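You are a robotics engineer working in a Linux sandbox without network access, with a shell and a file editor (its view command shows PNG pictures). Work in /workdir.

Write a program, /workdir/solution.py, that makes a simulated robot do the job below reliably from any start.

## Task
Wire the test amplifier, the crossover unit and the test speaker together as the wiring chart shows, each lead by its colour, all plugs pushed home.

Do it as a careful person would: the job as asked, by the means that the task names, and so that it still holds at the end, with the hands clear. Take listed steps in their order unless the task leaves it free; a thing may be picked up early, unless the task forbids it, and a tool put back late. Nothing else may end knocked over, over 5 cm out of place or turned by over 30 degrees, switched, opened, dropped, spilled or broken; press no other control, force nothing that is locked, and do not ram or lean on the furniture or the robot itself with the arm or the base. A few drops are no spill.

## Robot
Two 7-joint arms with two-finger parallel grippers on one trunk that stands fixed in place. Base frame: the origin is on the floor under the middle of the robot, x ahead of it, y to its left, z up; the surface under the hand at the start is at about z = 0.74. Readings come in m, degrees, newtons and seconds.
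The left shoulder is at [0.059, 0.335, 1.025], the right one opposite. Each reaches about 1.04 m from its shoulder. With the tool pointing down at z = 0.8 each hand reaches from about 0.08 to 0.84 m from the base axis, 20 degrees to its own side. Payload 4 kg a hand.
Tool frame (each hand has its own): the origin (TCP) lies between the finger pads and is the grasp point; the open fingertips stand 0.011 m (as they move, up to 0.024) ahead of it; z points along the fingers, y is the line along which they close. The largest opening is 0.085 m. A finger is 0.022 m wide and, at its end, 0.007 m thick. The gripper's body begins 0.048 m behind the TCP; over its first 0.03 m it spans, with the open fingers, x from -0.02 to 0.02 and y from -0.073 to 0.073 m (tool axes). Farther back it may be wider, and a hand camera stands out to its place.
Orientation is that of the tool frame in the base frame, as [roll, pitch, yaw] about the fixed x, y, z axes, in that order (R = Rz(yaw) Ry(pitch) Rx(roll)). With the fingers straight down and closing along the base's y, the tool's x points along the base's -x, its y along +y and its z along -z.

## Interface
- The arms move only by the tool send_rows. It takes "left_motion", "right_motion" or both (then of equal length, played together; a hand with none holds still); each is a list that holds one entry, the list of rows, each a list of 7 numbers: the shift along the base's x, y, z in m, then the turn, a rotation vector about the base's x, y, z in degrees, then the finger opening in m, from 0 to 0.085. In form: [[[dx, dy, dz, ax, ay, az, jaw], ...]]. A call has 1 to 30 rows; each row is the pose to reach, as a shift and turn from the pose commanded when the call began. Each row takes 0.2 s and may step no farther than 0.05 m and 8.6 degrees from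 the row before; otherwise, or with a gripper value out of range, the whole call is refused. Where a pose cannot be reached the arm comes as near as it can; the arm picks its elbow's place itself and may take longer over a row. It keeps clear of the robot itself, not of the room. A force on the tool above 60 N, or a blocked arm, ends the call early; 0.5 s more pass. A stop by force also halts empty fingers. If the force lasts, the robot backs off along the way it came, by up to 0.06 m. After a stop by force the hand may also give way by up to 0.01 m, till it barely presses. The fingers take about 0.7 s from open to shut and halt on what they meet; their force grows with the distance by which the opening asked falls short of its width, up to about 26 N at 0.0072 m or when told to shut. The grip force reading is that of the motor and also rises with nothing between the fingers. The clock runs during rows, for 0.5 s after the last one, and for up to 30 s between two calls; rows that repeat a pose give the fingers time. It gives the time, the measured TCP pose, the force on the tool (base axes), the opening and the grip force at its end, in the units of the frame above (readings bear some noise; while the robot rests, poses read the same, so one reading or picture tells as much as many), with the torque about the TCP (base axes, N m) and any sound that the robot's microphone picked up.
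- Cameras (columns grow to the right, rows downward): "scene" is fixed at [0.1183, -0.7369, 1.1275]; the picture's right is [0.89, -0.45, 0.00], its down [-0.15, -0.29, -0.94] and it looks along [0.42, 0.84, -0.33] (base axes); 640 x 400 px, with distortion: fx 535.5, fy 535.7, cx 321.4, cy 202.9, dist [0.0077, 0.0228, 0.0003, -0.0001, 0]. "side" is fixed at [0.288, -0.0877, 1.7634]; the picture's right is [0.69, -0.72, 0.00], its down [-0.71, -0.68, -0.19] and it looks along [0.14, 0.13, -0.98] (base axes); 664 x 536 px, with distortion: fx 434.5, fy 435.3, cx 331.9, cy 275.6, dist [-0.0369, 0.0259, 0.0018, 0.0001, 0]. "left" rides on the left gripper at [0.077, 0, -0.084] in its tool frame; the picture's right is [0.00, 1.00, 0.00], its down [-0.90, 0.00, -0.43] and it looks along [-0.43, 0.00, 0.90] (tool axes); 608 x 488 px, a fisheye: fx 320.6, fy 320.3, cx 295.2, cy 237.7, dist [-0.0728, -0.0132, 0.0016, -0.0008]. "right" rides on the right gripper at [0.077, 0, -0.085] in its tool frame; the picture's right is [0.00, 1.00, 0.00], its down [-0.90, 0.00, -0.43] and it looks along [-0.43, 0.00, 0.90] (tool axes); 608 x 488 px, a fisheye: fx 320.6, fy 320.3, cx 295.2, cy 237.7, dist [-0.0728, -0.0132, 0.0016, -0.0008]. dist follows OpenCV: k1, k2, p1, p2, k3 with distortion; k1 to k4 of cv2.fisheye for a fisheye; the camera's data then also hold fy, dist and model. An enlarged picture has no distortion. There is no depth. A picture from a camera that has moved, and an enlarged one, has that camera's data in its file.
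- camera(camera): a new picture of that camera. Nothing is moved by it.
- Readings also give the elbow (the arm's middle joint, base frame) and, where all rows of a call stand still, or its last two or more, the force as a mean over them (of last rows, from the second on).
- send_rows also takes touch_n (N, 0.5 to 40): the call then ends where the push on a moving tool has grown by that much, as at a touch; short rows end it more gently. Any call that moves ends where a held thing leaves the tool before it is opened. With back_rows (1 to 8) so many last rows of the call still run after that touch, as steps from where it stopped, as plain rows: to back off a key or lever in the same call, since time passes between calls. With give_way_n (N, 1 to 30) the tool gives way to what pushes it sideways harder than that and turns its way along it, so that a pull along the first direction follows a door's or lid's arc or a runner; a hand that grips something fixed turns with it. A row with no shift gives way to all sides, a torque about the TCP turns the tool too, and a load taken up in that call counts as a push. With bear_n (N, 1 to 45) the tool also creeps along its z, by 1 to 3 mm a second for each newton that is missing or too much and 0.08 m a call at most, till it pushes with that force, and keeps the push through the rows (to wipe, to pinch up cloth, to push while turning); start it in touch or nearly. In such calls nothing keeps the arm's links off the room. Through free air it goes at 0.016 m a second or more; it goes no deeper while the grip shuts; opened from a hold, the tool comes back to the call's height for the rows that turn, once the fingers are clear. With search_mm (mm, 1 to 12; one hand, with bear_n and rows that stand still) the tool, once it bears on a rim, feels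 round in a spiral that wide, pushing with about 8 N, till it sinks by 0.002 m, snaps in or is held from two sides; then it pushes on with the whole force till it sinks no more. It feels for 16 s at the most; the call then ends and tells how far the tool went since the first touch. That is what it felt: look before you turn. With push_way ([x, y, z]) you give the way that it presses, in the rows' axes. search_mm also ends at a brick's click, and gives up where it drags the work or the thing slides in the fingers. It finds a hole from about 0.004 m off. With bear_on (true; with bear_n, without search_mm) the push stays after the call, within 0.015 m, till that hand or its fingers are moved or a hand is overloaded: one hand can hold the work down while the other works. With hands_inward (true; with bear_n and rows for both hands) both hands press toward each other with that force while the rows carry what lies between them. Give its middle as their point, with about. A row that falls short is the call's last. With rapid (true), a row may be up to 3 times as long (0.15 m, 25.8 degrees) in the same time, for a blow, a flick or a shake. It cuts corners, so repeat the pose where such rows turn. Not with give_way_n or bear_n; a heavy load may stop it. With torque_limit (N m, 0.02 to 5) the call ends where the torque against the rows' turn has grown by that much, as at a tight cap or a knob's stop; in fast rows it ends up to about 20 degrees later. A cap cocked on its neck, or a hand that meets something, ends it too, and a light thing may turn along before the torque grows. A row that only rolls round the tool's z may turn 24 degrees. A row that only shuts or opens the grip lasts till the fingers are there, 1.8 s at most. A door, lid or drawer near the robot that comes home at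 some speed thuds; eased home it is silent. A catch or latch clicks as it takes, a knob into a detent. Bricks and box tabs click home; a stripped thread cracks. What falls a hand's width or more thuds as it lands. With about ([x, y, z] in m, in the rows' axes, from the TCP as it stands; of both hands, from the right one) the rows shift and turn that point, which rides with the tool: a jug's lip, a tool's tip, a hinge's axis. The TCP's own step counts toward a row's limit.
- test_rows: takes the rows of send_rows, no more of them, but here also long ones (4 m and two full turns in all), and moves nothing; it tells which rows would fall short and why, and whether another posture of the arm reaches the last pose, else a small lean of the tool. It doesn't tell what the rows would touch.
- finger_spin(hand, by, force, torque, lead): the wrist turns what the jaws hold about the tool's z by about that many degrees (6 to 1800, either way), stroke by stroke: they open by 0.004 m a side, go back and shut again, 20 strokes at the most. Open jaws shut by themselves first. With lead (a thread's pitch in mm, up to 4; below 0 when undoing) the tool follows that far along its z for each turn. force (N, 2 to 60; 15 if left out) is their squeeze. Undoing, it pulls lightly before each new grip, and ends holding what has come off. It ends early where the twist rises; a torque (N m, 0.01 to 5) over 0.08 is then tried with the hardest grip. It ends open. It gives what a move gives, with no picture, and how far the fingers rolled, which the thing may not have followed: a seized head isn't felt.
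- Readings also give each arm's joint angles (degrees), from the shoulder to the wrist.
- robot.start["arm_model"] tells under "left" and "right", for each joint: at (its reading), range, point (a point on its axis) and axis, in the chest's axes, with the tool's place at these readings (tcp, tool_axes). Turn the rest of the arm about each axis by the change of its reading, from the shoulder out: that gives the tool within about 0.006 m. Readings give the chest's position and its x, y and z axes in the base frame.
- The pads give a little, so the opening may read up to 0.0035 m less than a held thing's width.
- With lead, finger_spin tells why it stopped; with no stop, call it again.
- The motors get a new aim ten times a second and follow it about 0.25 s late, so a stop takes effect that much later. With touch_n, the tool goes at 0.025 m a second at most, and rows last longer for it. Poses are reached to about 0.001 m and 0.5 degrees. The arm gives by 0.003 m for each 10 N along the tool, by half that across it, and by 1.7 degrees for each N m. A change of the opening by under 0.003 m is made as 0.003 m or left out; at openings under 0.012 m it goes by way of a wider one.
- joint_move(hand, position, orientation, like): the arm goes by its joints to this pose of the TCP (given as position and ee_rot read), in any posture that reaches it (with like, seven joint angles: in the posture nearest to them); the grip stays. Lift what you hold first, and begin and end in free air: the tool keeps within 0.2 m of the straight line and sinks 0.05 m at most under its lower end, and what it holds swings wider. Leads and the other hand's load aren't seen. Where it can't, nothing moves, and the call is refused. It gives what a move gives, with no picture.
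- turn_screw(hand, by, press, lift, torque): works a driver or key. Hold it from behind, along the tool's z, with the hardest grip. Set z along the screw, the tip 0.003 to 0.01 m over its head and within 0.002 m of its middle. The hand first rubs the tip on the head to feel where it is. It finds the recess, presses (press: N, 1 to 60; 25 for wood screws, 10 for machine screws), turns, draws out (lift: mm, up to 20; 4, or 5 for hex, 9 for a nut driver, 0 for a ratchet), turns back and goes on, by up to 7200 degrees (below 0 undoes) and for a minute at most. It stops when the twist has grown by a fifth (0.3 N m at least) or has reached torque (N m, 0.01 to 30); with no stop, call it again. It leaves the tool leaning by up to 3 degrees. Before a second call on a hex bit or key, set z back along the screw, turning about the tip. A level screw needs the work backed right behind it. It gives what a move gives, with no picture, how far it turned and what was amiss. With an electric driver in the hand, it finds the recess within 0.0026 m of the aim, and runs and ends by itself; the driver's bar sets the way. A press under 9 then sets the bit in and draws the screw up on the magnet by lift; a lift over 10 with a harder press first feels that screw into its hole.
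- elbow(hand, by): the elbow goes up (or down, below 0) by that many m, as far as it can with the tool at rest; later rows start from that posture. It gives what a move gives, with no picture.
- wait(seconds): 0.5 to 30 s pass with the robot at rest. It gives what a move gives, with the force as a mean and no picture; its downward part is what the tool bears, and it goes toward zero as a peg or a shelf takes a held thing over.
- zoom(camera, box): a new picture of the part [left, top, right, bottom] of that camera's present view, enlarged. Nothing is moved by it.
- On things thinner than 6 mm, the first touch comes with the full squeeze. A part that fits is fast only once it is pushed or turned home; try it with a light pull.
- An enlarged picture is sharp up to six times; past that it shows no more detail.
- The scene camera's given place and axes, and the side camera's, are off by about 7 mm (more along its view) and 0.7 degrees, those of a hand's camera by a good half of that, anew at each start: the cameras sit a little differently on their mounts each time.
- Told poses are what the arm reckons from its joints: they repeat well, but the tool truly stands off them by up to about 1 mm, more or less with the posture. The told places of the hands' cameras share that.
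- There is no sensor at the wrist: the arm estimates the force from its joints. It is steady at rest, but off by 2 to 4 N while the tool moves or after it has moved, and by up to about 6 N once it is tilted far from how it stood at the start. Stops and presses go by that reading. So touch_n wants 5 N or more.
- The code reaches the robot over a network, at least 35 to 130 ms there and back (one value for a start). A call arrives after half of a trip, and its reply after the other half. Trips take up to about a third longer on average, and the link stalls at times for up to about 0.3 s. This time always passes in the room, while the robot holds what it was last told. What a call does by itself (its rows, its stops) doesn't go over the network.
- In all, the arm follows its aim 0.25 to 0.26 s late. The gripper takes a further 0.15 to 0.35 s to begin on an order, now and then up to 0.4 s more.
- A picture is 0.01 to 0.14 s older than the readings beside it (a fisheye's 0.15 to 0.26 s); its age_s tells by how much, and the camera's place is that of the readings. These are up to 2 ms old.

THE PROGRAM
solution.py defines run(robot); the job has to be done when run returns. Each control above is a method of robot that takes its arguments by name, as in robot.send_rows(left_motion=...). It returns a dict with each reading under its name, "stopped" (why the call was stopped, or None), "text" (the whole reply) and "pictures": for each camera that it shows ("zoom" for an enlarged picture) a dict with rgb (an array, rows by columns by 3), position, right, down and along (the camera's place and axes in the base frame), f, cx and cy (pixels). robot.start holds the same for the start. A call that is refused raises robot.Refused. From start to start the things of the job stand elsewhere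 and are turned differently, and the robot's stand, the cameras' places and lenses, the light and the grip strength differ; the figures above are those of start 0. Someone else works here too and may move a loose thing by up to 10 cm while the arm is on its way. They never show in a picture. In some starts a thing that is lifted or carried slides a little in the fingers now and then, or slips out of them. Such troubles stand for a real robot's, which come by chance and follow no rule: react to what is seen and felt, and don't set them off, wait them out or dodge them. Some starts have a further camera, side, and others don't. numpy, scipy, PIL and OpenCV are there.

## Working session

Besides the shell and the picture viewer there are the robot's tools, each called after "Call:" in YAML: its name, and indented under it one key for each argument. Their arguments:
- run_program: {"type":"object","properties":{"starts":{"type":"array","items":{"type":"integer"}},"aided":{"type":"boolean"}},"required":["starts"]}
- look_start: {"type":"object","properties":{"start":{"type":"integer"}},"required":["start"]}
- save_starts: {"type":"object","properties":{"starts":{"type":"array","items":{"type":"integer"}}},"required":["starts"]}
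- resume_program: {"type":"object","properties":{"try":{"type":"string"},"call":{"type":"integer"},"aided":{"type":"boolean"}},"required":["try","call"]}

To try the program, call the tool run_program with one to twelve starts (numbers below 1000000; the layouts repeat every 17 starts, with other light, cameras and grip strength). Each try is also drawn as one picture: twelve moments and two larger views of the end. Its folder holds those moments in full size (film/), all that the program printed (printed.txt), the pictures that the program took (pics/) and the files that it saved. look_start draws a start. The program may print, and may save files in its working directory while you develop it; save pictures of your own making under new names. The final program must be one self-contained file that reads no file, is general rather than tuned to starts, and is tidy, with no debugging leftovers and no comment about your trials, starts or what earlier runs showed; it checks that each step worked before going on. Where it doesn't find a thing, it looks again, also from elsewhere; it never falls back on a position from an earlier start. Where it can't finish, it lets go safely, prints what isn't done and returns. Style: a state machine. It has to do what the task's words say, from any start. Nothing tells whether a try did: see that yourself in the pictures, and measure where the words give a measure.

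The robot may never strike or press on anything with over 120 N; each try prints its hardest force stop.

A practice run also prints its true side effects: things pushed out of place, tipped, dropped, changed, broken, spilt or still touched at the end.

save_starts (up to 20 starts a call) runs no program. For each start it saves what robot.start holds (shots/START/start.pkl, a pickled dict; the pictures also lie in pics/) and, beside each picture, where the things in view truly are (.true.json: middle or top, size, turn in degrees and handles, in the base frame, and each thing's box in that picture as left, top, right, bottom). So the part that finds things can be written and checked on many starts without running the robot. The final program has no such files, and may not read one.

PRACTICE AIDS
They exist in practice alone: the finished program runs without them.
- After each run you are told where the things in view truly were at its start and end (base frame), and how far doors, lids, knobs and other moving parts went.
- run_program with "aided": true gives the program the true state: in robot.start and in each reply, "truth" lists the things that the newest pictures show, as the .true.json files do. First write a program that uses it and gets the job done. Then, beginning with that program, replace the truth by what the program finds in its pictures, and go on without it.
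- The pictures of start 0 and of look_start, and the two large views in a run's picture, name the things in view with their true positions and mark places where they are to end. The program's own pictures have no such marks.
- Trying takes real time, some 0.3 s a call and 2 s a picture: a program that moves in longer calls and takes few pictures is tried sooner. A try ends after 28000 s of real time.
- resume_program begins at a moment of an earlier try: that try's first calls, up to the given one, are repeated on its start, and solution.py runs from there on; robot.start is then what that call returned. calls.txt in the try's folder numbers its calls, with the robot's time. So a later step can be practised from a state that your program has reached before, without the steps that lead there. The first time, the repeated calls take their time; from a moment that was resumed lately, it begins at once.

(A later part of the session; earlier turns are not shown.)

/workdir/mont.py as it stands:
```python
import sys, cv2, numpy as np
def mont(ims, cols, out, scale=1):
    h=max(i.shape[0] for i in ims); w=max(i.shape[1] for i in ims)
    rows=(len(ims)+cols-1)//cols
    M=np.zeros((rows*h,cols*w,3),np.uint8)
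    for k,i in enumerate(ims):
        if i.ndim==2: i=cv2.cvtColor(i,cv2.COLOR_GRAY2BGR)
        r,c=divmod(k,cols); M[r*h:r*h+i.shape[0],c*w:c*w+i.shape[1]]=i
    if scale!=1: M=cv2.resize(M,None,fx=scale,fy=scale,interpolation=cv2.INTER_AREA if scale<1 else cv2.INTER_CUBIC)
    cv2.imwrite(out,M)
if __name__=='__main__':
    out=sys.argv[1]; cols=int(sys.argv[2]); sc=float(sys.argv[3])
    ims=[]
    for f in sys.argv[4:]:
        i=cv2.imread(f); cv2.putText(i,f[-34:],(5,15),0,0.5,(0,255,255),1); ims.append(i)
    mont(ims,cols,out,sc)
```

View /workdir/view/m.png

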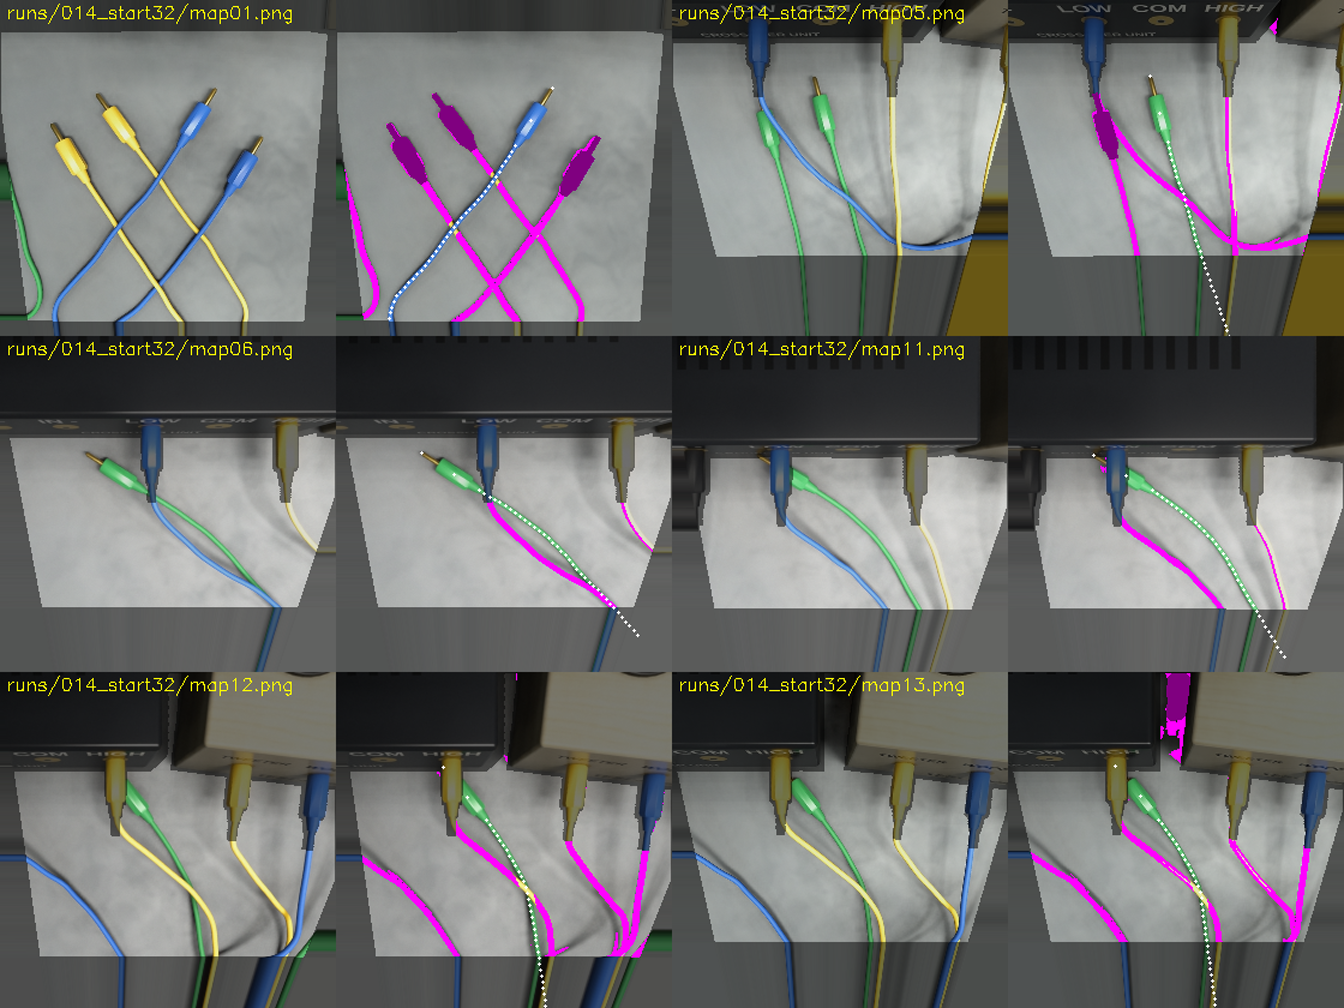

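```bash
cd /workdir && ls runs/014_start33/*.png | wc -l; python3 mont.py view/m.png 2 1.2 runs/014_start33/map0[1-8].png; grep -v "^   go\|  move\|touching\|miss\|depth\|hole\|held\|hover\|STATE" runs/014_start33/log.txt | cut -c1-260 | head -70; grep -n "shut_to\|pinch" src_v1/*.py src_v2/*.py | head -20; head -5 ex5.py ex6.py ex7.py
```

```text
23
  adjust [8, 10, 6, 6, 8, 7] [array([ 0.6,  0.7, -1.8, -0.1,  0.2,  0.2]), array([-1.1,  2.3, -1.1,  0.1,  0.1,  0.2])] [(array([ 0.6521, -0.0357,  0.7817]), 0.5), (array([ 0.6591, -0.3019,  0.7821]), -0.5), (array([0.6406, 0.1924, 0.7818]), 4.1)] [np.float64(
  fingers left [-1.79 -0.93 -0.93] [0.14 0.16 0.27]
  fingers right [-1.21 -1.29 -1.57] [0.21 0.23 0.27]
  adjust [8, 10, 6, 6, 8, 7] [array([ 1.6, -1.8, -1.6, -0.3,  0.1,  0.1]), array([ 0.1,  0.1, -0. , -0.1,  0.2,  0.2])] [(array([ 0.6511, -0.0347,  0.7813]), 0.4), (array([ 0.6575, -0.3003,  0.7818]), -0.8), (array([0.6391, 0.1932, 0.7817]), 4.1)] [np.float64(
  order ('black', 'blue', 'green', 'red', 'yellow') 0.222
  top left [0.5777 0.0691 0.7456] 1.9 -1.2 0.99
  map 1
  hold Hold(offset=-0.002, opening=0.03, aside=0.0, floor=0.0004) 0.0
  final True 19.84 [19.79  1.33 -1.04] [19.49  2.67 -1.14]
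  order ('blue', 'green', 'red', 'yellow') 0.209
  top left [0.5814 0.0184 0.7458] -24.0 -1.5 0.95
  map 2
  hold Hold(offset=-0.002, opening=0.03, aside=0.0, floor=0.0004) 0.0
  final True 18.66 [18.66 -0.03 -0.76] [17.94  0.65 -1.13]
  order ('blue', 'green', 'red', 'yellow') 0.209
  top right [ 0.4982 -0.2454  0.7464] -28.5 -0.7 0.98
  map 3
  hold Hold(offset=-0.006, opening=0.024, aside=0.0, floor=0.0048) 2.88
  final True 18.17 [18.17 -0.05 -2.33] [18.23  0.82 -2.29]
  order ('green', 'red', 'yellow') 0.0
  top right [ 0.4915 -0.2817  0.7459] -65.4 -1.6 1.0
  map 4
  hold Hold(offset=0.001, opening=0.03, aside=0.0, floor=0.0004) 1.55
  final True 18.96 [18.96 -0.29 -1.2 ] [18.44  0.55 -1.47]
  order ('green', 'red', 'yellow') 0.0
  top right [ 0.558  -0.1016  0.7457] -5.4 -0.9 0.99
  map 5
  hold Hold(offset=-0.002, opening=0.03, aside=0.0, floor=0.0004) 0.47
  final True 19.02 [19.02 -0.34 -1.33] [18.45  0.62 -1.63]
  order ('yellow', 'red') 0.0
  top left [ 0.6029 -0.0299  0.7458] 56.9 -1.4 0.97
  crossings 45 -0.023 -0.012
  map 6
  tow 13.11 -0.085 Pose(position=array([ 0.55684776, -0.10287536,  0.7647    ]), tilt=0.0, yaw=55.88516155517249, opening=0.02) Pose(position=array([ 0.58567327, -0.13284502,  0.7647    ]), tilt=0.0, yaw=31.885161555172488, opening=0.085)
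  SETBACK the plug has to be drawn into the open
  order ('yellow', 'red') 0.0
  top left [ 0.6356 -0.0607  0.7464] 62.1 -0.5 0.69
  map 7
  tow 8.49 -0.06 Pose(position=array([ 0.6043806, -0.1135766,  0.7647   ]), tilt=0.0, yaw=20.14628594449266, opening=0.03) Pose(position=array([ 0.54701856, -0.09057102,  0.7647    ]), tilt=0.0, yaw=56.14628594449266, opening=0.085)
  SETBACK the plug has to be drawn into the open
  order ('yellow', 'red') 0.0
  top left [ 0.6289 -0.0615  0.7464] 48.0 0.0 0.62
  map 8
  tow 7.79 -0.065 Pose(position=array([ 0.58399495, -0.11016566,  0.7647    ]), tilt=0.0, yaw=38.99837501165911, opening=0.03) Pose(position=array([ 0.53216321, -0.07650365,  0.7647    ]), tilt=0.0, yaw=74.9983750116591, opening=0.085)
  SETBACK the plug has to be drawn into the open
  order ('yellow', 'red') 0.0
  top right [ 0.5931 -0.2017  0.7471] 7.2 -1.7 0.96
  map 9
  hold Hold(offset=-0.002, opening=0.03, aside=0.0, floor=0.0004) 0.0
  final True 18.25 [18.25 -0.25 -0.68] [17.92  0.92 -0.86]
  order ('red',) 0
  top right [ 0.6217 -0.2562  0.7473] -7.7 -0.8 0.96
  map 10
  tow 2.96 -0.025 Pose(position=array([ 0.59695169, -0.25284606,  0.7647    ]), tilt=0.0, yaw=-37.66070064222728, opening=0.024) Pose(position=array([ 0.52228358, -0.2078497 ,  0.7647    ]), tilt=0.0, yaw=22.339299357772717, opening=0.085)
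  SETBACK the plug has to be drawn into the open
  order ('red',) 0
  top right [ 0.5822 -0.2311  0.7471] -22.0 -1.6 0.97
  map 11
  hold Hold(offset=-0.002, opening=0.03, aside=0.0, floor=0.0004) 0.0
  final True 18.32 [18.32  0.1  -0.91] [18.15  0.72 -1.01]
  order ('red',) 0
  top left [0.5498 0.1859 0.7459] -13.8 -1.1 0.97
  map 12
  hold Hold(offset=-0.006, opening=0.03, aside=0.0, floor=0.0004) 0.84
  final True 19.19 [19.19 -0.06 -0.72] [18.69  0.88 -0.97]
  order () 0
  top left [0.5649 0.2337 0.7462] 37.5 -0.7 0.97
  map 13
  hold Hold(offset=-0.002, opening=0.03, aside=0.0, floor=0.0004) 0.0
  final True 20.11 [20.06  1.43 -1.  ] [19.53  2.5  -1.23]
src_v2/p5_plan.py:149:    shut_to: float
src_v2/p5_plan.py:224:        The plug is pinched wherever there is room. Failing that, the fingers go round its cord, without squeezing it.
src_v2/p5_plan.py:234:            pinch = s > PLUG_TAIL - 0.005
src_v2/p5_plan.py:235:            if any(np.linalg.norm((place - p)[:2]) < (0.006 if pinch else 0.015) for p in avoid):
src_v2/p5_plan.py:237:            for opening, floor, askew, flip in itertools.product(OPENINGS, (LOW, HIGH) if pinch else (LOW,),
src_v2/p5_plan.py:241:                cost = (OPENINGS[opening] + 40 * abs(s) + 5 * (not pinch) + abs(askew) / 30 + abs(start.yaw) / 200
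src_v2/p5_plan.py:244:                    grips.append((cost, start, heading(yaw_of(ahead)), s, pinch))
src_v2/p5_plan.py:245:        for cost, start, ahead, s, pinch in sorted(grips, key=lambda g: g[0]):
src_v2/p5_plan.py:246:            path = self.rig.hand_clearance(start) > 0.002 and self.tow_path(hand, start, ahead, s, pinch)
src_v2/p5_plan.py:249:                yield Tow(start, 0.0 if pinch else 0.007, path)
src_v2/p5_plan.py:251:    def tow_path(self, hand, start, ahead, offset, pinch):
src_v2/p5_plan.py:254:        for slide, swing in itertools.product((0, -0.03, -0.06, -0.09, 0.03, 0.06) if pinch else (0,), range(-60, 61, 12)):
src_v2/p6_job.py:193:        hand.go(replace(hand.aim, opening=tow.shut_to), pressing=True)
src_v2/p6_job.py:194:        if tow.shut_to or 0.004 < hand.width < 0.0165:
src_v2/p6_job.py:195:            lift = 0.0 if tow.shut_to else 0.005
src_v2/p6_job.py:196:            path = [replace(pose, opening=tow.shut_to).shifted(lift * UP) for pose in (tow.start, *tow.path)]
==> ex5.py <==
def run(robot):
    A=Arm(robot,'right')
    R=toolR(15,0); L=0.0205
    A.R=R; A.jaw=0.0
    s=np.array([0.610,-0.2293,0.7812]); home=s-[0.017,0,0]-R[:,2]*L

==> ex6.py <==

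def run(robot):
    job=Job(robot); L,R=job.hands
    def things(name):
        T=robot.camera(camera='side')['truth']

==> ex7.py <==
def run(robot):
    L, R = Hand(robot, "left"), Hand(robot, "right")
    drive({L: [Pose(np.array([0.52, 0.2, 0.9]), -15, 0)], R: [Pose(np.array([0.35, -0.6, 1.0]), 0, 0)]}, hold=2)
    first = True
    for x in (0.36, 0.5, 0.6, 0.69):
```

View /workdir/view/m.png

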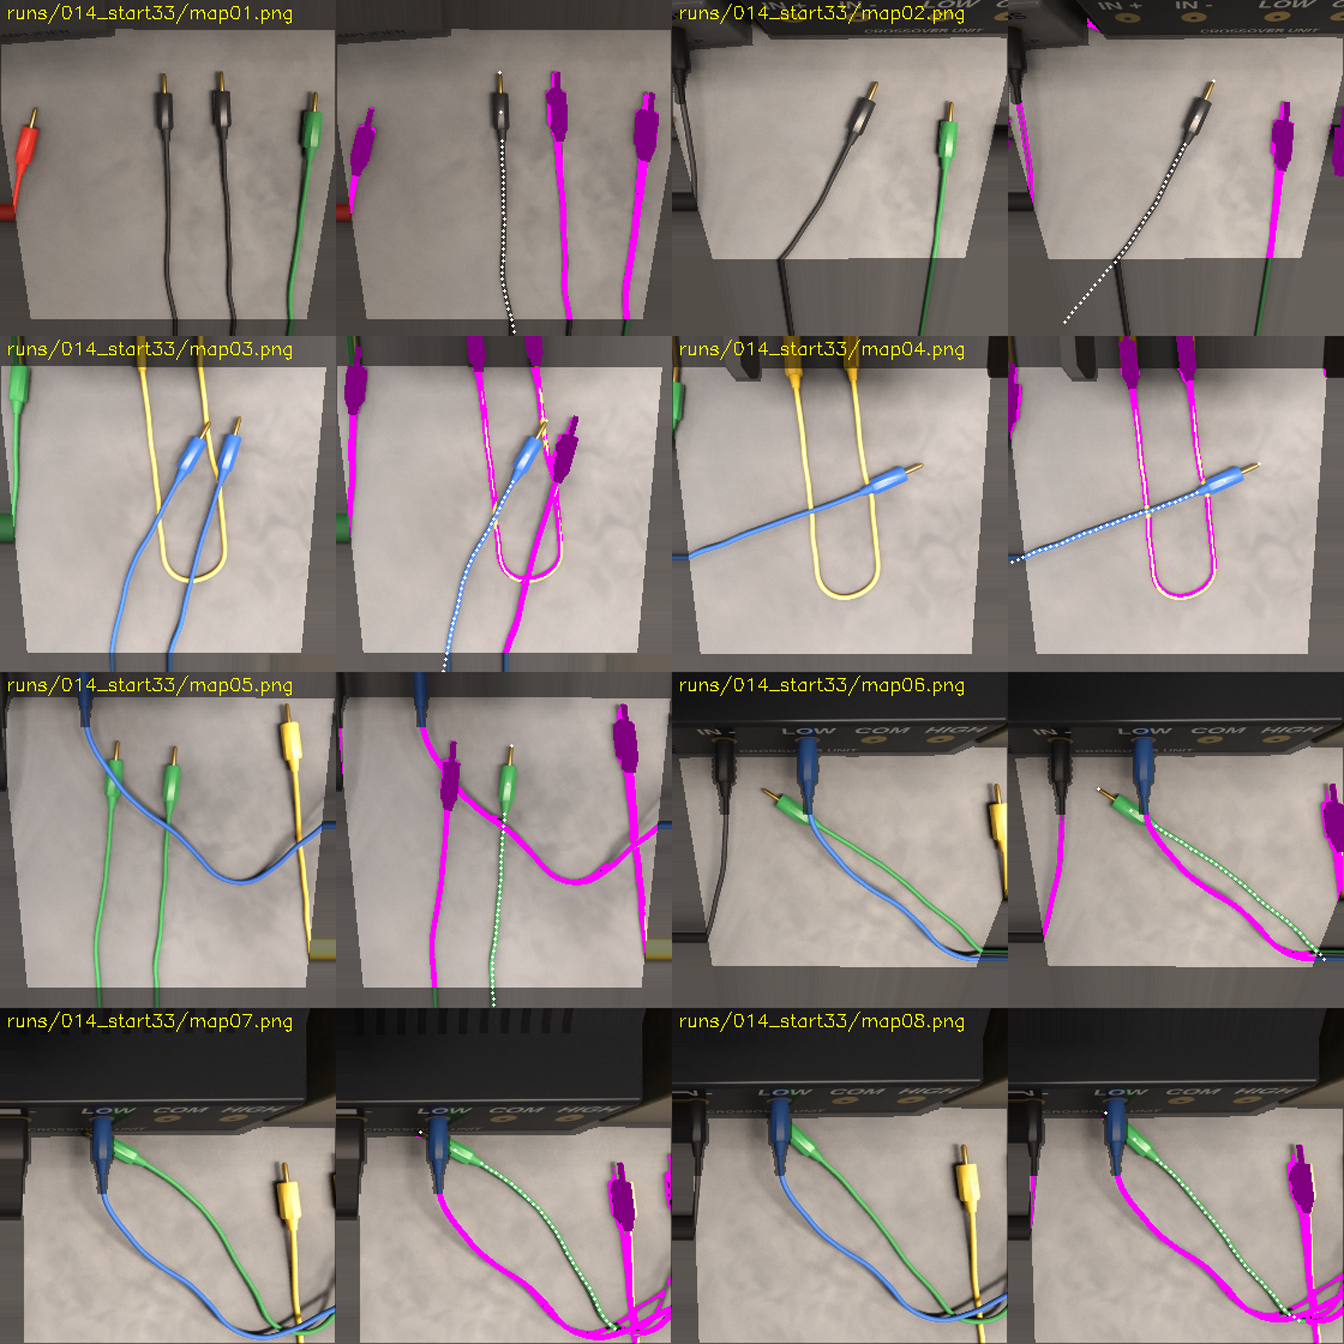

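```bash
cd /workdir && grep -n -i "tow\|draw" src_v1/*.py | head -30; sed -n '/def draw_out/,/return self.withdraw$/p' src_v1/p6_job.py | head -40; cat ex6.py; ls runs | head -80
```

```text
src_v1/p1_base.py:40:# A plug, along its axis from the middle of its grip towards the pin.
src_v1/p1_base.py:77:    """Fingers down, leaning forward by `tilt` towards `yaw`; the hand's camera is behind them."""
src_v1/p3_plug.py:15:    axes: np.ndarray        # columns: towards the pin, to its left, up
src_v1/p4_hand.py:27:    def towards(self, other, share):
src_v1/p4_hand.py:81:            poses += [last.towards(pose, (k + 1) / count) for k in range(count)]
src_v1/p5_plan.py:121:class Tow:
src_v1/p5_plan.py:122:    """Where to grip a lead, and where to draw it so that its plug comes to lie in the open."""
src_v1/p5_plan.py:173:    def best_tow(self, avoid):
src_v1/p5_plan.py:190:                end = self.tow_end(start, ahead, CORD_LENGTH - PLUG_TAIL + s)
src_v1/p5_plan.py:192:                    dbg("  tow", round(cost, 2), round(s, 3), start, end)  # dev
src_v1/p5_plan.py:193:                    return Tow(start, -ahead * [1, 1, 0], end)
src_v1/p5_plan.py:196:    def tow_end(self, start, ahead, slack):
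src_v1/p6_job.py:30:        self.top_sight = self.around = self.hold = self.tow = None
src_v1/p6_job.py:153:        self.tow = self.around.best_tow(self.bad_grips)
src_v1/p6_job.py:154:        return self.setback("there is no room for the fingers", self.draw_out if self.tow else self.choose)
src_v1/p6_job.py:168:    def draw_out(self):
src_v1/p6_job.py:169:        """Take the lead where there is room and draw its plug into the open."""
src_v1/p6_job.py:170:        hand, tow = self.hand, self.tow
src_v1/p6_job.py:171:        self.bad_grips.append(tow.start.position)
src_v1/p6_job.py:172:        if not self.go_over(tow.start) or not self.go_down(tow.start):
src_v1/p6_job.py:173:            return self.withdraw
src_v1/p6_job.py:178:            hand.go(hand.aim.shifted(lift + 0.02 * tow.back), tow.end.shifted(lift), step=0.005, touch_n=9)
src_v1/p6_job.py:179:            hand.go(hand.aim.shifted((tow.end.position[2] + 0.001 - hand.aim.position[2]) * UP), step=0.005)
src_v1/p6_job.py:180:        return self.withdraw
src_v1/p6_job.py:187:            return self.setback("the hand did not get over the plug", self.withdraw)
src_v1/p6_job.py:193:            return self.setback("the plug has moved", self.withdraw)
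src_v1/p6_job.py:200:        return self.withdraw
src_v1/p6_job.py:236:        return self.withdraw
src_v1/p6_job.py:247:    def withdraw(self):
src_v1/p6_job.py:270:            return self.setback("the plug slipped out of the fingers", self.withdraw)
    def draw_out(self):
        """Take the lead where there is room and draw its plug into the open."""
        hand, tow = self.hand, self.tow
        self.bad_grips.append(tow.start.position)
        if not self.go_over(tow.start) or not self.go_down(tow.start):
            return self.withdraw

def run(robot):
    job=Job(robot); L,R=job.hands
    def things(name):
        T=robot.camera(camera='side')['truth']
        P=[level_plug(name,np.array(t['centre'])-0.00375*heading(t['yaw']+90),t['yaw']+90) for t in T if t['name']==name+' plug']
        return sorted(P,key=lambda p:-p.centre[1])
    def show(tag,name):
        P=things(name);print(tag,[(p.centre.round(3).tolist(),round(p.yaw)) for p in P]);return P
    def pick(h,p):
        pose=Hold(-0.002,0.03).pose(p); h.go(pose.shifted(0.12*UP),pose.shifted(0.02*UP),hold=1);h.go(pose,step=0.01);h.go(replace(pose,opening=0.0));return replace(pose,opening=0.0)
    def drop(h):
        h.go(replace(h.aim,opening=0.03));h.go(h.aim.shifted(0.1*UP));h.go(Pose(np.array([0.45,-0.5,1.0]),0,0))
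    L.go(Pose(np.array([0.42,0.45,1.0]),0,0));R.go(Pose(np.array([0.45,-0.5,1.0]),0,0))
    P=show('start','blue')
    g=pick(R,P[1]); a=g.shifted(np.array([0,-0.13,0.0]))
    R.go(g.shifted(0.02*UP),a.shifted(0.02*UP),a,step=0.02,hold=1);show('held 0.13 right','blue');drop(R);P=show('released','blue')
    g=pick(R,P[0]); a=g.shifted(np.array([-0.07,0,0.0]))
    R.go(g.shifted(0.02*UP),a.shifted(0.02*UP),a,step=0.02,hold=1);show('held 0.07 back','blue');drop(R);P=show('released','blue')
    g=pick(R,P[0])
    for h in (0.1,0.2,0.3,0.42):
        R.go(g.shifted(h*UP),step=0.02,hold=3);robot.camera(camera='scene')
002_start0
003_start0
004_start0
005_start0
005_start11
005_start12
005_start13
005_start16
005_start5
006_start0
006_start11
006_start12
006_start13
006_start5
007_start0
008_start0
009_start0
010_start0
010_start11
010_start5
011_start0
012_start10
012_start2
012_start22
012_start28
012_start29
012_start3
014_start10
014_start17
014_start18
014_start21
014_start23
014_start24
014_start25
014_start26
014_start30
014_start31
014_start32
014_start33
```

```bash
cd /workdir && grep -l "draw_out" runs/*/log.txt | while read f; do echo == $f; grep -A6 "STATE draw_out" $f | grep "go .* 0\.0 err\|go .* 0.007 err" | cut -c1-200 | head -6; done 2>/dev/null | head -90
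```

```text
== runs/010_start0/log.txt
   go right [0.4982 0.0097 0.7649] 0.0 5.5 0.0 err [-0.2 -0.1 -0.4] F [2.6 0.9 2.1] w 0.0032 t 138.7  
   go right [3.986e-01 1.000e-04 7.709e-01] 0.0 5.5 0.0 err [0.7 0.1 0.3] F [ 1.2 -1.3  2.1] w 0.0032 t 143.6  
   go right [3.986e-01 1.000e-04 7.659e-01] 0.0 5.5 0.0 err [-0.8 -0.3 -0.4] F [ 0.3 -1.8  0.6] w 0.0032 t 144.6  
== runs/010_start11/log.txt
   go left [ 0.5763 -0.0445  0.7649] 0.0 84.0 0.0 err [-0.3  0.2 -0.1] F [ 0.2 -0.5  0.8] w 0.002 t 273.9  
   go left [ 0.5166 -0.0382  0.7709] 0.0 84.0 0.0 err [23.2 -8.   3.6] F [ 2.6 -0.6  1.3] w 0.002 t 277.7 stopped in row 16 (left hand): the force on the tool changed by as much as was asked; the comm
   go left [ 0.5398 -0.0462  0.7659] -0.2 84.5 0.0 err [0.8 0.4 0.7] F [ 4.2 -2.1  1.8] w 0.002 t 278.8  
   go left [0.5315 0.0354 0.7649] 0.0 -20.2 0.0 err [ 1.1 -0.3  0.2] F [ 0.3 -0.9  2.1] w 0.0032 t 347.7  
   go left [0.5317 0.0954 0.7709] 0.0 -0.2 0.0 err [0.6 0.2 0. ] F [ 0.3 -1.4 -0.5] w 0.0032 t 351.3  
   go left [0.5317 0.0954 0.7659] 0.0 -0.2 0.0 err [ 0.6 -0.1  0.3] F [-1.2 -0.4  0.6] w 0.0032 t 352.4  
== runs/010_start5/log.txt
   go left [ 0.4698 -0.1177  0.7649] 0.0 88.5 0.0 err [-0.2  0.3  0.5] F [0.  0.5 0.2] w 0.0032 t 180.3  
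   go left [ 0.443  -0.1714  0.7709] 0.0 88.5 0.0 err [0.3 0.  0.1] F [ 0.6 -0.2  0.3] w 0.0032 t 183.7  
   go left [ 0.443  -0.1714  0.7659] 0.0 88.5 0.0 err [-0.1  0.3 -0.1] F [-0.3 -1.  -0.3] w 0.0032 t 184.6  
   go left [ 0.4539 -0.131   0.7649] 0.0 -82.5 0.0 err [-0.1 -0.2 -0.2] F [-0.2  0.1  1.1] w 0.0035 t 285.9  
   go left [ 0.3758 -0.1483  0.7709] 0.0 -82.5 0.0 err [-0.1  0.   0.1] F [ 0.6 -0.7 -1.2] w 0.0032 t 290.5  
   go left [ 0.3758 -0.1483  0.7659] 0.0 -82.5 0.0 err [0.2 0.  0.2] F [-0.2  0.3  0.2] w 0.0032 t 291.5  
== runs/012_start2/log.txt
   go right [ 0.5705 -0.1537  0.7647] 0.0 -15.5 0.007 err [-0.3  0.3  0.5] F [0.6 2.4 0.2] w 0.0069 t 168.3  
   go right [ 0.4943 -0.1822  0.7647] 0.0 -63.5 0.007 err [-0.5  0.4  0.2] F [ 0.7  0.8 -0.9] w 0.0069 t 172.5  
   go right [ 0.4943 -0.1822  0.7647] 0.0 -63.5 0.007 err [-0.2  0.4  0.4] F [ 0.7  0.8 -0.8] w 0.0069 t 173.3  
   go right [ 0.5104 -0.1957  0.7691] 0.0 -102.7 0.0 err [ 0.4  0.1 -0.3] F [-1.3  0.4  0.3] w 0.0084 t 351.1  
   go right [ 0.5368 -0.1421  0.7741] 0.0 -66.7 0.0 err [ 0.7 -0.5 -0.2] F [-1.4  0.2  0.4] w 0.0084 t 354.9  
   go right [ 0.5368 -0.1421  0.7691] 0.0 -66.7 0.0 err [-0.2 -0.2 -0.4] F [-0.2  0.7  0.3] w 0.0084 t 355.9  
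== runs/012_start28/log.txt
   go left [0.5795 0.207  0.7691] 0.0 10.9 0.0 err [0.1 0.  0. ] F [-1.1  1.   2.1] w 0.0084 t 37.2  
   go left [0.4904 0.1838 0.7741] 0.0 -25.1 0.0 err [0.5 0.8 0.3] F [-0.5  0.5  0.5] w 0.0084 t 43.0  
   go left [0.4904 0.1838 0.7691] 0.0 -25.1 0.0 err [0.3 0.  0.1] F [-0.1  0.9  0.9] w 0.0084 t 44.0  
== runs/012_start3/log.txt
   go right [ 0.4686 -0.1736  0.7647] 0.0 -46.3 0.007 err [-0.5  0.4  0. ] F [-0.1 -0.7  2. ] w 0.0076 t 370.6  
   go right [ 0.4332 -0.1955  0.7647] 0.0 -70.3 0.007 err [1.3 0.6 0.6] F [ 2.4 -0.4  2. ] w 0.008 t 373.2  
   go right [ 0.4332 -0.1955  0.7647] 0.0 -70.3 0.007 err [1.3 0.7 0.5] F [ 2.3 -0.7  2.1] w 0.008 t 374.0  
== runs/014_start10/log.txt
   go right [ 0.4479 -0.1355  0.7647] 0.0 -23.1 0.007 err [0.1 1.1 0.2] F [-1.4  2.7  0.5] w 0.007 t 339.5  
   go right [ 0.4466 -0.0542  0.7647] 0.0 24.9 0.007 err [0.3 1.3 0. ] F [-1.   2.4  1.9] w 0.007 t 343.8  
   go right [ 0.4466 -0.0542  0.7647] 0.0 24.9 0.007 err [0.  1.  0.2] F [-1.   2.2  2. ] w 0.007 t 344.6  
== runs/014_start17/log.txt
   go right [0.5761 0.0136 0.7691] 0.0 2.7 0.0 err [ 0.1 -4.3 -0.3] F [-2.8 -5.1  2.5] w 0.0141 t 192.1  
   go right [0.5119 0.0269 0.7741] 0.0 26.7 0.0 err [ 62.7 -18.7  -3.4] F [-0.8  0.9  0.4] w 0.0141 t 193.5 stopped in row 3 (right hand): the force on the tool changed by as much as was asked; the co
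   go right [0.575  0.0098 0.7717] 0.1 2.1 0.0 err [-0.3 -1.1 -0.9] F [-1.  -1.1  0.2] w 0.0141 t 194.3  
   go right [0.5755 0.0094 0.7647] 0.0 1.0 0.0 err [ 0.9 -0.3  0.1] F [-0.8  0.1  0.5] w 0.0141 t 356.7  
   go right [0.5117 0.0245 0.7697] 0.0 25.0 0.0 err [ 62.9 -15.6  -1.9] F [-0.9 -0.4 -3.3] w 0.0141 t 358.0 stopped in row 3 (right hand): the force on the tool changed by as much as was asked; the co
   go right [0.5749 0.009  0.7684] -0.1 0.9 0.0 err [-0.3 -0.1 -0.2] F [-3.3 -2.7 -4.3] w 0.0141 t 358.7  
== runs/014_start18/log.txt
   go right [ 0.467  -0.0054  0.7647] 0.0 -35.9 0.0 err [-0.3  0.6  0.4] F [-0.5 -1.3  1.4] w 0.0083 t 263.2  
   go right [0.4184 0.0298 0.7697] 0.0 -35.9 0.0 err [0.2 0.3 0.5] F [ 1.4 -1.3 -1.1] w 0.0083 t 266.6  
   go right [0.4184 0.0298 0.7647] 0.0 -35.9 0.0 err [0.1 0.2 0.3] F [-0.4 -1.  -0.7] w 0.0083 t 267.6  
== runs/014_start21/log.txt
   go right [ 0.4806 -0.1893  0.7647] 0.0 17.0 0.007 err [-0.3  1.3  0.8] F [0.4 0.9 1.8] w 0.0066 t 359.4  
   go right [ 0.4796 -0.2511  0.7647] 0.0 -19.0 0.007 err [0.4 0.6 0.6] F [ 0.1  2.1 -1.1] w 0.0066 t 362.9  
   go right [ 0.4796 -0.2511  0.7647] 0.0 -19.0 0.007 err [0.4 1.  0.4] F [ 0.6  2.3 -0.8] w 0.0066 t 363.8  
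   go right [ 0.5282 -0.2432  0.7691] 0.0 -26.0 0.0 err [-0.1  1.1  0.9] F [0.5 0.  1.7] w 0.008 t 383.8  
   go right [ 0.4957 -0.2309  0.7741] 0.0 -14.0 0.0 err [-0.3  0.5  0.7] F [0.5 0.1 1.1] w 0.008 t 386.4  
   go right [ 0.4957 -0.2309  0.7691] 0.0 -14.0 0.0 err [0.  1.3 0.6] F [ 0.3 -0.4  3.3] w 0.008 t 387.4  
== runs/014_start23/log.txt
   go right [ 0.4616 -0.0343  0.7691] 0.0 -22.6 0.0 err [0.2 0.  0.2] F [1.1 0.6 1.8] w 0.0089 t 180.8  
   go right [ 0.4062 -0.0113  0.7741] 0.0 -22.6 0.0 err [ 0.2 -0.  -0.4] F [1.2 1.  0. ] w 0.0089 t 184.2  
   go right [ 0.4062 -0.0113  0.7691] 0.0 -22.6 0.0 err [0.8 0.4 0.2] F [0.2 0.9 1.1] w 0.0089 t 185.1  
== runs/014_start24/log.txt
   go left [0.4678 0.2216 0.7647] 0.0 -20.7 0.007 err [ 0.2 -0.5 -0.3] F [ 0.9 -0.2  0. ] w 0.006 t 219.3  
   go left [0.4453 0.1866 0.7647] 0.0 -44.7 0.007 err [ 0.5 -0.3 -0.3] F [ 0.1 -0.3 -0.7] w 0.006 t 222.0  
   go left [0.4453 0.1866 0.7647] 0.0 -44.7 0.007 err [ 0.4 -0.1 -0.3] F [ 0.1 -0.6 -0.3] w 0.006 t 222.8  
== runs/014_start25/log.txt
   go left [0.527  0.1691 0.7647] 0.0 -22.2 0.007 err [-0.6 -1.2 -0.1] F [0.5 0.7 1.4] w 0.0065 t 312.4  
   go left [0.4871 0.1219 0.7647] 0.0 -58.2 0.007 err [-0.3 -0.7  0.2] F [-0.1  0.3  1.1] w 0.0065 t 315.9  
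   go left [0.4871 0.1219 0.7647] 0.0 -58.2 0.007 err [-0.1 -0.7  0.2] F [-0.4  0.2  1. ] w 0.0065 t 316.7  
   go right [ 0.5845 -0.0534  0.7691] 0.0 54.6 0.0 err [ 0.5 -0.5  0.2] F [-1.  -0.3 -1. ] w 0.0086 t 374.5  
   go right [ 0.5328 -0.103   0.7741] 0.0 18.6 0.0 err [ 0.6 -0.3 -0.2] F [2.2 0.1 1.4] w 0.0086 t 379.2  
   go right [ 0.5328 -0.103   0.7691] 0.0 18.6 0.0 err [ 0.7 -0.3  0.2] F [2.  0.4 2.1] w 0.0086 t 380.3  
== runs/014_start32/log.txt
   go left [0.5725 0.0549 0.7674] 0.0 18.4 0.007 err [-0.5  0.4  0.3] F [ 0.9 -0.6  0.8] w 0.0067 t 230.9  
   go left [0.5963 0.0215 0.7647] 0.0 -5.7 0.007 err [-0.2  4.2  2.6] F [-1.8  5.4  5.7] w 0.0073 t 233.5  
   go left [0.5963 0.0215 0.7647] 0.0 -5.7 0.007 err [-0.1  4.   2.6] F [-2.1  4.8  5.7] w 0.0073 t 234.3  
   go left [0.5754 0.0223 0.7647] 0.0 34.6 0.007 err [-0.7  0.4 -0.4] F [ 0.6 -0.6  0.4] w 0.0059 t 414.0  
   go left [ 0.5835 -0.0774  0.7647] 0.0 -25.4 0.007 err [-0.2  1.7 -0.4] F [-1.   2.6  1.1] w 0.0059 t 419.0  
   go left [ 0.5835 -0.0774  0.7647] 0.0 -25.4 0.007 err [-0.5  0.6 -0.6] F [-1.6  2.9  0.7] w 0.0059 t 419.8  
== runs/014_start33/log.txt
   go left [ 0.5568 -0.1029  0.7647] 0.0 55.9 0.007 err [-0.2 -0.3 -0.3] F [ 2.1 -1.4  0.8] w 0.0072 t 241.0  
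   go left [ 0.5857 -0.1328  0.7647] 0.0 31.9 0.007 err [-0.5 -0.2 -0.3] F [ 1.1 -0.6  0.6] w 0.0072 t 243.8  
   go left [ 0.5857 -0.1328  0.7647] 0.0 31.9 0.007 err [-0.2  0.2  0. ] F [ 1.  -0.7  0.4] w 0.0072 t 244.7  
   go left [ 0.6044 -0.1136  0.7647] 0.0 20.1 0.007 err [ 0.2 -0.6  0.3] F [ 0.9 -0.1 -0.2] w 0.0072 t 268.5  
   go left [ 0.547  -0.0906  0.7647] 0.0 56.1 0.007 err [ 31.5 -12.9   0. ] F [ 0.7 -1.2  0. ] w 0.0072 t 270.5 stopped in row 6 (left hand): the held thing left the tool; the commanded pose is now th
   go left [ 0.5863 -0.1065  0.7647] 0.1 31.7 0.007 err [-0.2 -0.1 -0.4] F [ 0.5 -0.4  0.8] w 0.0072 t 271.3  
```

```bash
cd /workdir && for s in 0 11 5; do echo == $s; cat runs/010_start$s/printed.txt | head -20; grep -A14 "STATE draw_out" runs/010_start$s/log.txt | cut -c1-230 | head -48; done
```

```text
== 0
Green lead, speaker COM: there is no room for the fingers.
All ten plugs are home.
STATE draw_out ('speaker', 'COM')
   go right [0.4982 0.0097 0.8049] 0.0 5.5 0.03 err [-0.3  0.1  0.1] F [ 0.1 -1.3 -0.3] w 0.0295 t 135.2  
   go right [0.4982 0.0097 0.7849] 0.0 5.5 0.03 err [-0.3  0.4 -0.1] F [-0.4 -0.7  2.7] w 0.0295 t 136.0  
   go right [0.4982 0.0097 0.7649] 0.0 5.5 0.03 err [-0.2 -0.1 -0.3] F [2.5 1.  2.1] w 0.0295 t 137.5  
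   go right [0.4982 0.0097 0.7649] 0.0 5.5 0.0 err [-0.2 -0.1 -0.4] F [2.6 0.9 2.1] w 0.0032 t 138.7  
   go right [3.986e-01 1.000e-04 7.709e-01] 0.0 5.5 0.0 err [0.7 0.1 0.3] F [ 1.2 -1.3  2.1] w 0.0032 t 143.6  
   go right [3.986e-01 1.000e-04 7.659e-01] 0.0 5.5 0.0 err [-0.8 -0.3 -0.4] F [ 0.3 -1.8  0.6] w 0.0032 t 144.6  
STATE withdraw ('speaker', 'COM')
   go right [3.986e-01 1.000e-04 7.659e-01] 0.0 5.5 0.024 err [0.1 0.  0. ] F [ 1.  -1.3 -0.1] w 0.0244 t 145.9  
   go right [3.986e-01 1.000e-04 8.900e-01] 0.0 5.5 0.024 err [-0.4 -0.3  0.6] F [ 1.2  0.6 -1.2] w 0.0244 t 147.7  
STATE choose ('speaker', 'COM')
   go left [0.5524 0.1707 0.9501] -15.0 0.0 0.085 err [-0.3  0.3 -0.6] F [-0.7 -0.4 -0.4] w 0.0848 t 149.8  
   go right [ 0.5532 -0.1689  0.9507] -15.0 0.0 0.085 err [-0.4 -0.6  0.2] F [-0.1 -0.3 -0.6] w 0.0852 t 149.8  
  order ('green', 'black', 'red') 0.001
  move 0.705 red [0.538 0.311 0.747] 20 0.97 ('amplifier', 'PLUS')
== 11
Black lead, crossover IN-: there is no room for the fingers.
Black lead, amplifier MINUS: there is no room for the fingers.
Black lead, amplifier MINUS: there is no room for the fingers.
Black lead, amplifier MINUS: there is no room for the fingers.
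Black lead, amplifier MINUS: there is no room for the fingers.
Black lead, amplifier MINUS: the hand did not get over the plug.
Black lead, amplifier MINUS: there is no room for the fingers.
Black lead, amplifier MINUS: there is no room for the fingers.
Black lead, amplifier MINUS: there is no room for the fingers.
Not done: the black plug is not home in amplifier MINUS.
STATE draw_out ('crossover', 'IN-')
   go left [ 0.5763 -0.0445  0.8049] 0.0 84.0 0.024 err [-0.2  0.3  0.1] F [0.3 0.1 0.1] w 0.0241 t 269.9  
   go left [ 0.5763 -0.0445  0.7849] 0.0 84.0 0.024 err [0.5 0.2 0.1] F [-0.4 -0.9  0.2] w 0.0241 t 270.9  
   go left [ 0.5763 -0.0445  0.7649] 0.0 84.0 0.024 err [-0.3  0.2 -0.1] F [-0.5  0.1  0.8] w 0.0241 t 272.5  
   go left [ 0.5763 -0.0445  0.7649] 0.0 84.0 0.0 err [-0.3  0.2 -0.1] F [ 0.2 -0.5  0.8] w 0.002 t 273.9  
   go left [ 0.5166 -0.0382  0.7709] 0.0 84.0 0.0 err [23.2 -8.   3.6] F [ 2.6 -0.6  1.3] w 0.002 t 277.7 stopped in row 16 (left hand): the force on the tool changed by as much as was asked; the commanded pose now lies on the row
   go left [ 0.5398 -0.0462  0.7659] -0.2 84.5 0.0 err [0.8 0.4 0.7] F [ 4.2 -2.1  1.8] w 0.002 t 278.8  
STATE withdraw ('crossover', 'IN-')
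   go left [ 0.5398 -0.0462  0.7659] -0.2 84.5 0.024 err [3.1 0.4 2. ] F [ 2.5 -0.6  1.9] w 0.0249 t 281.0  
   go left [ 0.5398 -0.0461  0.89  ] -0.2 84.5 0.024 err [-1.6 -0.2 -1.1] F [ 0.3 -1.  -0.6] w 0.0244 t 283.0  
STATE choose ('crossover', 'IN-')
   go left [0.6453 0.27   0.9499] -15.0 0.0 0.085 err [ -47.6 -137.9  -27. ] F [ 0.  -0.8 -0.1] w 0.0853 t 285.9  
   go right [ 0.6446 -0.0699  0.9512] -15.0 0.0 0.085 err [-10.3  -9.4   1.4] F [ 0.7  0.8 -0.9] w 0.0853 t 285.9  
  order ('black',) 0
  move 0.398 black [0.524 0.113 0.746] 92 1.0 ('amplifier', 'MINUS')
--
STATE draw_out ('amplifier', 'MINUS')
   go left [0.6225 0.1031 0.8049] 0.0 55.6 0.02 err [0.6 0.5 0.3] F [-1.2 -1.6  0. ] w 0.02 t 330.3  
   go left [0.6225 0.1031 0.7849] 0.0 55.6 0.02 err [0.7 0.3 0.2] F [-0.7 -1.3  0.4] w 0.02 t 331.1  
   go left [0.6225 0.1031 0.7649] 0.0 55.6 0.02 err [ 1.4 -0.1  3.3] F [-1.1 -0.3  5.9] w 0.02 t 332.7  
STATE withdraw ('amplifier', 'MINUS')
   go left [0.6239 0.103  0.89  ] 0.0 55.6 0.02 err [-0.4  0.1 -3.1] F [ 0.2  0.2 -0.9] w 0.02 t 334.6  
STATE choose ('amplifier', 'MINUS')
   go left [0.6454 0.27   0.9499] -15.0 0.0 0.085 err [-12.3 -90.8 -34.7] F [-0.5 -2.6  0.6] w 0.0853 t 336.7  
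   go right [ 0.6447 -0.0699  0.9512] -15.0 0.0 0.085 err [-10.8 -10.3   1.7] F [0.7 0.7 1.7] w 0.0853 t 336.7  
  order () 0
  move -0.05 black [0.644 0.134 0.747] 79 0.85 ('amplifier', 'MINUS')
STATE inspect ('amplifier', 'MINUS')
   go left [0.6938 0.1257 0.8946] -15.0 0.0 0.085 err [-14.2  11.7   4.4] F [-0.2 -0.2  0.9] w 0.0853 t 340.1  
   go right [ 0.42 -0.3   1.  ] 0.0 0.0 0.085 err [ 79.3  81.3 -17. ] F [1.7 0.3 0.9] w 0.0853 t 340.1  
  top [0.6428 0.1352 0.7465] 76.0 -0.5 0.87
--
STATE draw_out ('amplifier', 'MINUS')
   go left [0.5315 0.0354 0.8049] 0.0 -20.2 0.03 err [ 0.4  0.5 -0. ] F [-0.9 -0.1  1.4] w 0.0296 t 344.0  
   go left [0.5315 0.0354 0.7849] 0.0 -20.2 0.03 err [-0.1 -0.3 -0.1] F [-0.5 -0.5  0.5] w 0.0296 t 344.9  
   go left [0.5315 0.0354 0.7649] 0.0 -20.2 0.03 err [0.5 1.  0.3] F [ 0.1 -0.1  2.4] w 0.0296 t 346.5  
   go left [0.5315 0.0354 0.7649] 0.0 -20.2 0.0 err [ 1.1 -0.3  0.2] F [ 0.3 -0.9  2.1] w 0.0032 t 347.7  
   go left [0.5317 0.0954 0.7709] 0.0 -0.2 0.0 err [0.6 0.2 0. ] F [ 0.3 -1.4 -0.5] w 0.0032 t 351.3  
   go left [0.5317 0.0954 0.7659] 0.0 -0.2 0.0 err [ 0.6 -0.1  0.3] F [-1.2 -0.4  0.6] w 0.0032 t 352.4  
STATE withdraw ('amplifier', 'MINUS')
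   go left [0.5317 0.0954 0.7659] 0.0 -0.2 0.024 err [0.5 0.  0.3] F [-1.5 -0.2  0.4] w 0.0244 t 353.6  
   go left [0.5317 0.0954 0.89  ] 0.0 -0.2 0.024 err [1.8 1.4 0.2] F [ 2.8  0.5 -2.4] w 0.0244 t 355.4  
STATE choose ('amplifier', 'MINUS')
   go left [0.6454 0.27   0.9499] -15.0 0.0 0.085 err [ 0.2 -8.1 -9.3] F [  1.8 -13.6 -15.1] w 0.0829 t 357.7  
   go right [ 0.6447 -0.0699  0.9512] -15.0 0.0 0.085 err [-10.1 -10.1   1.7] F [-0.3 -0.3  1.4] w 0.0853 t 357.7  
  order () 0
  move 0.162 black [0.652 0.095 0.747] 93 0.78 ('amplifier', 'MINUS')
--
== 5
Green lead, crossover COM: there is no room for the fingers.
Green lead, crossover COM: there is no room for the fingers.
Black lead, crossover IN-: there is no room for the fingers.
Green lead, crossover COM: there is no room for the fingers.
Black lead, crossover IN-: there is no room for the fingers.
Green lead, crossover COM: there is no room for the fingers.
Black lead, crossover IN-: there is no room for the fingers.
Green lead, crossover COM: there is no room for the fingers.
Black lead, crossover IN-: there is no room for the fingers.
Black lead, amplifier MINUS: there is no room for the fingers.
Green lead, crossover COM: there is no room for the fingers.
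Black lead, amplifier MINUS: there is no room for the fingers.
Black lead, amplifier MINUS: there is no room for the fingers.
Black lead, amplifier MINUS: there is no room for the fingers.
Black lead, amplifier MINUS: there is no room for the fingers.
Black lead, amplifier MINUS: there is no room for the fingers.
Black lead, amplifier MINUS: there is no room for the fingers.
Black lead, amplifier MINUS: there is no room for the fingers.
Red lead, crossover IN+: the plug stands out.
Red lead, crossover IN+: no snap was heard.
STATE draw_out ('crossover', 'COM')
   go left [ 0.4865 -0.0868  0.8049] 0.0 -89.8 0.03 err [10.2  5.8 85.2] F [ 1.1 -1.2  0.2] w 0.0297 t 162.8  
STATE withdraw ('crossover', 'COM')
   go left [ 0.4968 -0.0816  0.9201] -2.2 -76.4 0.03 err [-1.4  0.8 -8.1] F [ 0.7 -0.8 -1.4] w 0.0297 t 163.8  
STATE choose ('crossover', 'COM')
   go left [0.5445 0.0713 0.9503] -15.0 0.0 0.085 err [-0.4  0.1 -0.2] F [ 0.1 -0.3  0. ] w 0.0851 t 167.8  
   go right [ 0.5447 -0.2691  0.9509] -15.0 0.0 0.085 err [-0.3 -0.3 -0.2] F [-1.7  0.9 -0.8] w 0.0851 t 167.8  
  order ('black', 'red') 0.0
  move 0.524 red [0.494 0.216 0.747] -13 0.95 ('amplifier', 'PLUS')
  move 0.134 red [0.483 0.17  0.747] -13 0.95 ('crossover', 'IN+')
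  move 0.6 black [0.491 0.032 0.747] 66 1.0 ('amplifier', 'MINUS')
  move 0.0 black [0.52  0.005 0.747] 65 0.99 ('crossover', 'IN-')
  move -0.05 green [ 0.508 -0.042  0.747] 62 0.98 ('crossover', 'COM')
STATE inspect ('crossover', 'COM')
   go left [ 0.555  -0.0501  0.8952] -15.0 0.0 0.085 err [-0.1  0.  -0.2] F [-0.3  1.7  0. ] w 0.0851 t 171.5  
--
STATE draw_out ('crossover', 'COM')
   go left [ 0.4698 -0.1177  0.8049] 0.0 88.5 0.024 err [ 0.1 -0.2  0.1] F [-0.4  0.7 -0.3] w 0.0234 t 176.8  
   go left [ 0.4698 -0.1177  0.7849] 0.0 88.5 0.024 err [-0.2 -0.4  0.8] F [-0.4  0.2  0. ] w 0.0234 t 177.6  
   go left [ 0.4698 -0.1177  0.7649] 0.0 88.5 0.024 err [-0.3  0.3 -0.7] F [0.2 0.3 1. ] w 0.0234 t 179.1  
   go left [ 0.4698 -0.1177  0.7649] 0.0 88.5 0.0 err [-0.2  0.3  0.5] F [0.  0.5 0.2] w 0.0032 t 180.3  
   go left [ 0.443  -0.1714  0.7709] 0.0 88.5 0.0 err [0.3 0.  0.1] F [ 0.6 -0.2  0.3] w 0.0032 t 183.7  
   go left [ 0.443  -0.1714  0.7659] 0.0 88.5 0.0 err [-0.1  0.3 -0.1] F [-0.3 -1.  -0.3] w 0.0032 t 184.6  
STATE withdraw ('crossover', 'COM')
   go left [ 0.443  -0.1714  0.7659] 0.0 88.5 0.024 err [-0.1  0.3 -0.1] F [-0.4 -1.4 -0.3] w 0.0245 t 185.8  
   go left [ 0.443  -0.1714  0.89  ] 0.0 88.5 0.024 err [-0.1 -0.1  0.4] F [ 0.2 -1.2 -0.9] w 0.0245 t 187.7  
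STATE choose ('crossover', 'COM')
   go left [0.5445 0.0713 0.9503] -15.0 0.0 0.085 err [ 0.1 -0.  -0.3] F [ 0.6 -0.4 -0.7] w 0.0851 t 192.0  
   go right [ 0.5447 -0.2691  0.9509] -15.0 0.0 0.085 err [-0.7 -0.5 -0.4] F [-0.6 -0.8 -0.3] w 0.0851 t 192.0  
  order ('black', 'red') 0.0
  move 0.391 red [0.494 0.216 0.747] -13 0.96 ('amplifier', 'PLUS')
--
STATE draw_out ('crossover', 'COM')
   go left [ 0.4539 -0.131   0.8049] 0.0 -82.5 0.024 err [ 0.2  0.2 -0.5] F [-1.5 -0.3  1.2] w 0.0234 t 282.3  
   go left [ 0.4539 -0.131   0.7849] 0.0 -82.5 0.024 err [ 0.5  0.4 -0.2] F [-0.4  0.9  1.6] w 0.0234 t 283.0  
   go left [ 0.4539 -0.131   0.7649] 0.0 -82.5 0.024 err [-0.1 -0.2 -0.3] F [0.  0.2 1.1] w 0.0234 t 284.6  
   go left [ 0.4539 -0.131   0.7649] 0.0 -82.5 0.0 err [-0.1 -0.2 -0.2] F [-0.2  0.1  1.1] w 0.0035 t 285.9  
   go left [ 0.3758 -0.1483  0.7709] 0.0 -82.5 0.0 err [-0.1  0.   0.1] F [ 0.6 -0.7 -1.2] w 0.0032 t 290.5  
   go left [ 0.3758 -0.1483  0.7659] 0.0 -82.5 0.0 err [0.2 0.  0.2] F [-0.2  0.3  0.2] w 0.0032 t 291.5  
STATE withdraw ('crossover', 'COM')
   go left [ 0.3758 -0.1483  0.7659] 0.0 -82.5 0.024 err [0.2 0.  0.2] F [-0.3  0.3  0.3] w 0.0245 t 292.8  
   go left [ 0.3758 -0.1483  0.89  ] 0.0 -82.5 0.024 err [-0.1  0.2 -0.2] F [ 0.   0.3 -1.6] w 0.0245 t 294.7  
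STATE choose ('crossover', 'COM')
   go left [0.5445 0.0713 0.9503] -15.0 0.0 0.085 err [-0.   0.3  0.1] F [-0.3  0.  -0.5] w 0.0851 t 298.9  
   go right [ 0.5447 -0.2691  0.9509] -15.0 0.0 0.085 err [ 0.4 -0.3 -0.3] F [-1.1  1.7 -0.8] w 0.0851 t 298.9  
  order ('black',) 0
  move 0.6 black [ 0.364 -0.056  0.747] 94 0.87 ('amplifier', 'MINUS')
--
```

```bash
cd /workdir && grep -n "" runs/010_start11/calls.txt | awk '$0 ~ /3[45][0-9]\.[0-9]/' | cut -c1-150 | head -30; ls runs/010_start11/pics | tail -30 | tr '\n' ' '
```

```text
203:203 340.1 s send_rows
204:204 340.2 s zoom
205:205 344.0 s send_rows
206:206 344.9 s send_rows
207:207 346.5 s send_rows
208:208 347.7 s send_rows
209:209 351.3 s send_rows
210:210 352.4 s send_rows
211:211 353.6 s send_rows
212:212 355.4 s send_rows
213:213 357.7 s send_rows
214:214 357.8 s camera
215:215 358.1 s camera
272_left.json 272_left.png 273_right.json 273_right.png 275_zoom.json 275_zoom.png 280_left.json 280_left.png 281_right.json 281_right.png 283_zoom.json 283_zoom.png 287_left.json 287_left.png 288_right.json 288_right.png 290_zoom.json 290_zoom.png 295_left.json 295_left.png 296_right.json 296_right.png 298_zoom.json 298_zoom.png 309_zoom.json 309_zoom.png 311_zoom.json 311_zoom.png 313_zoom.json 313_zoom.png 
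```

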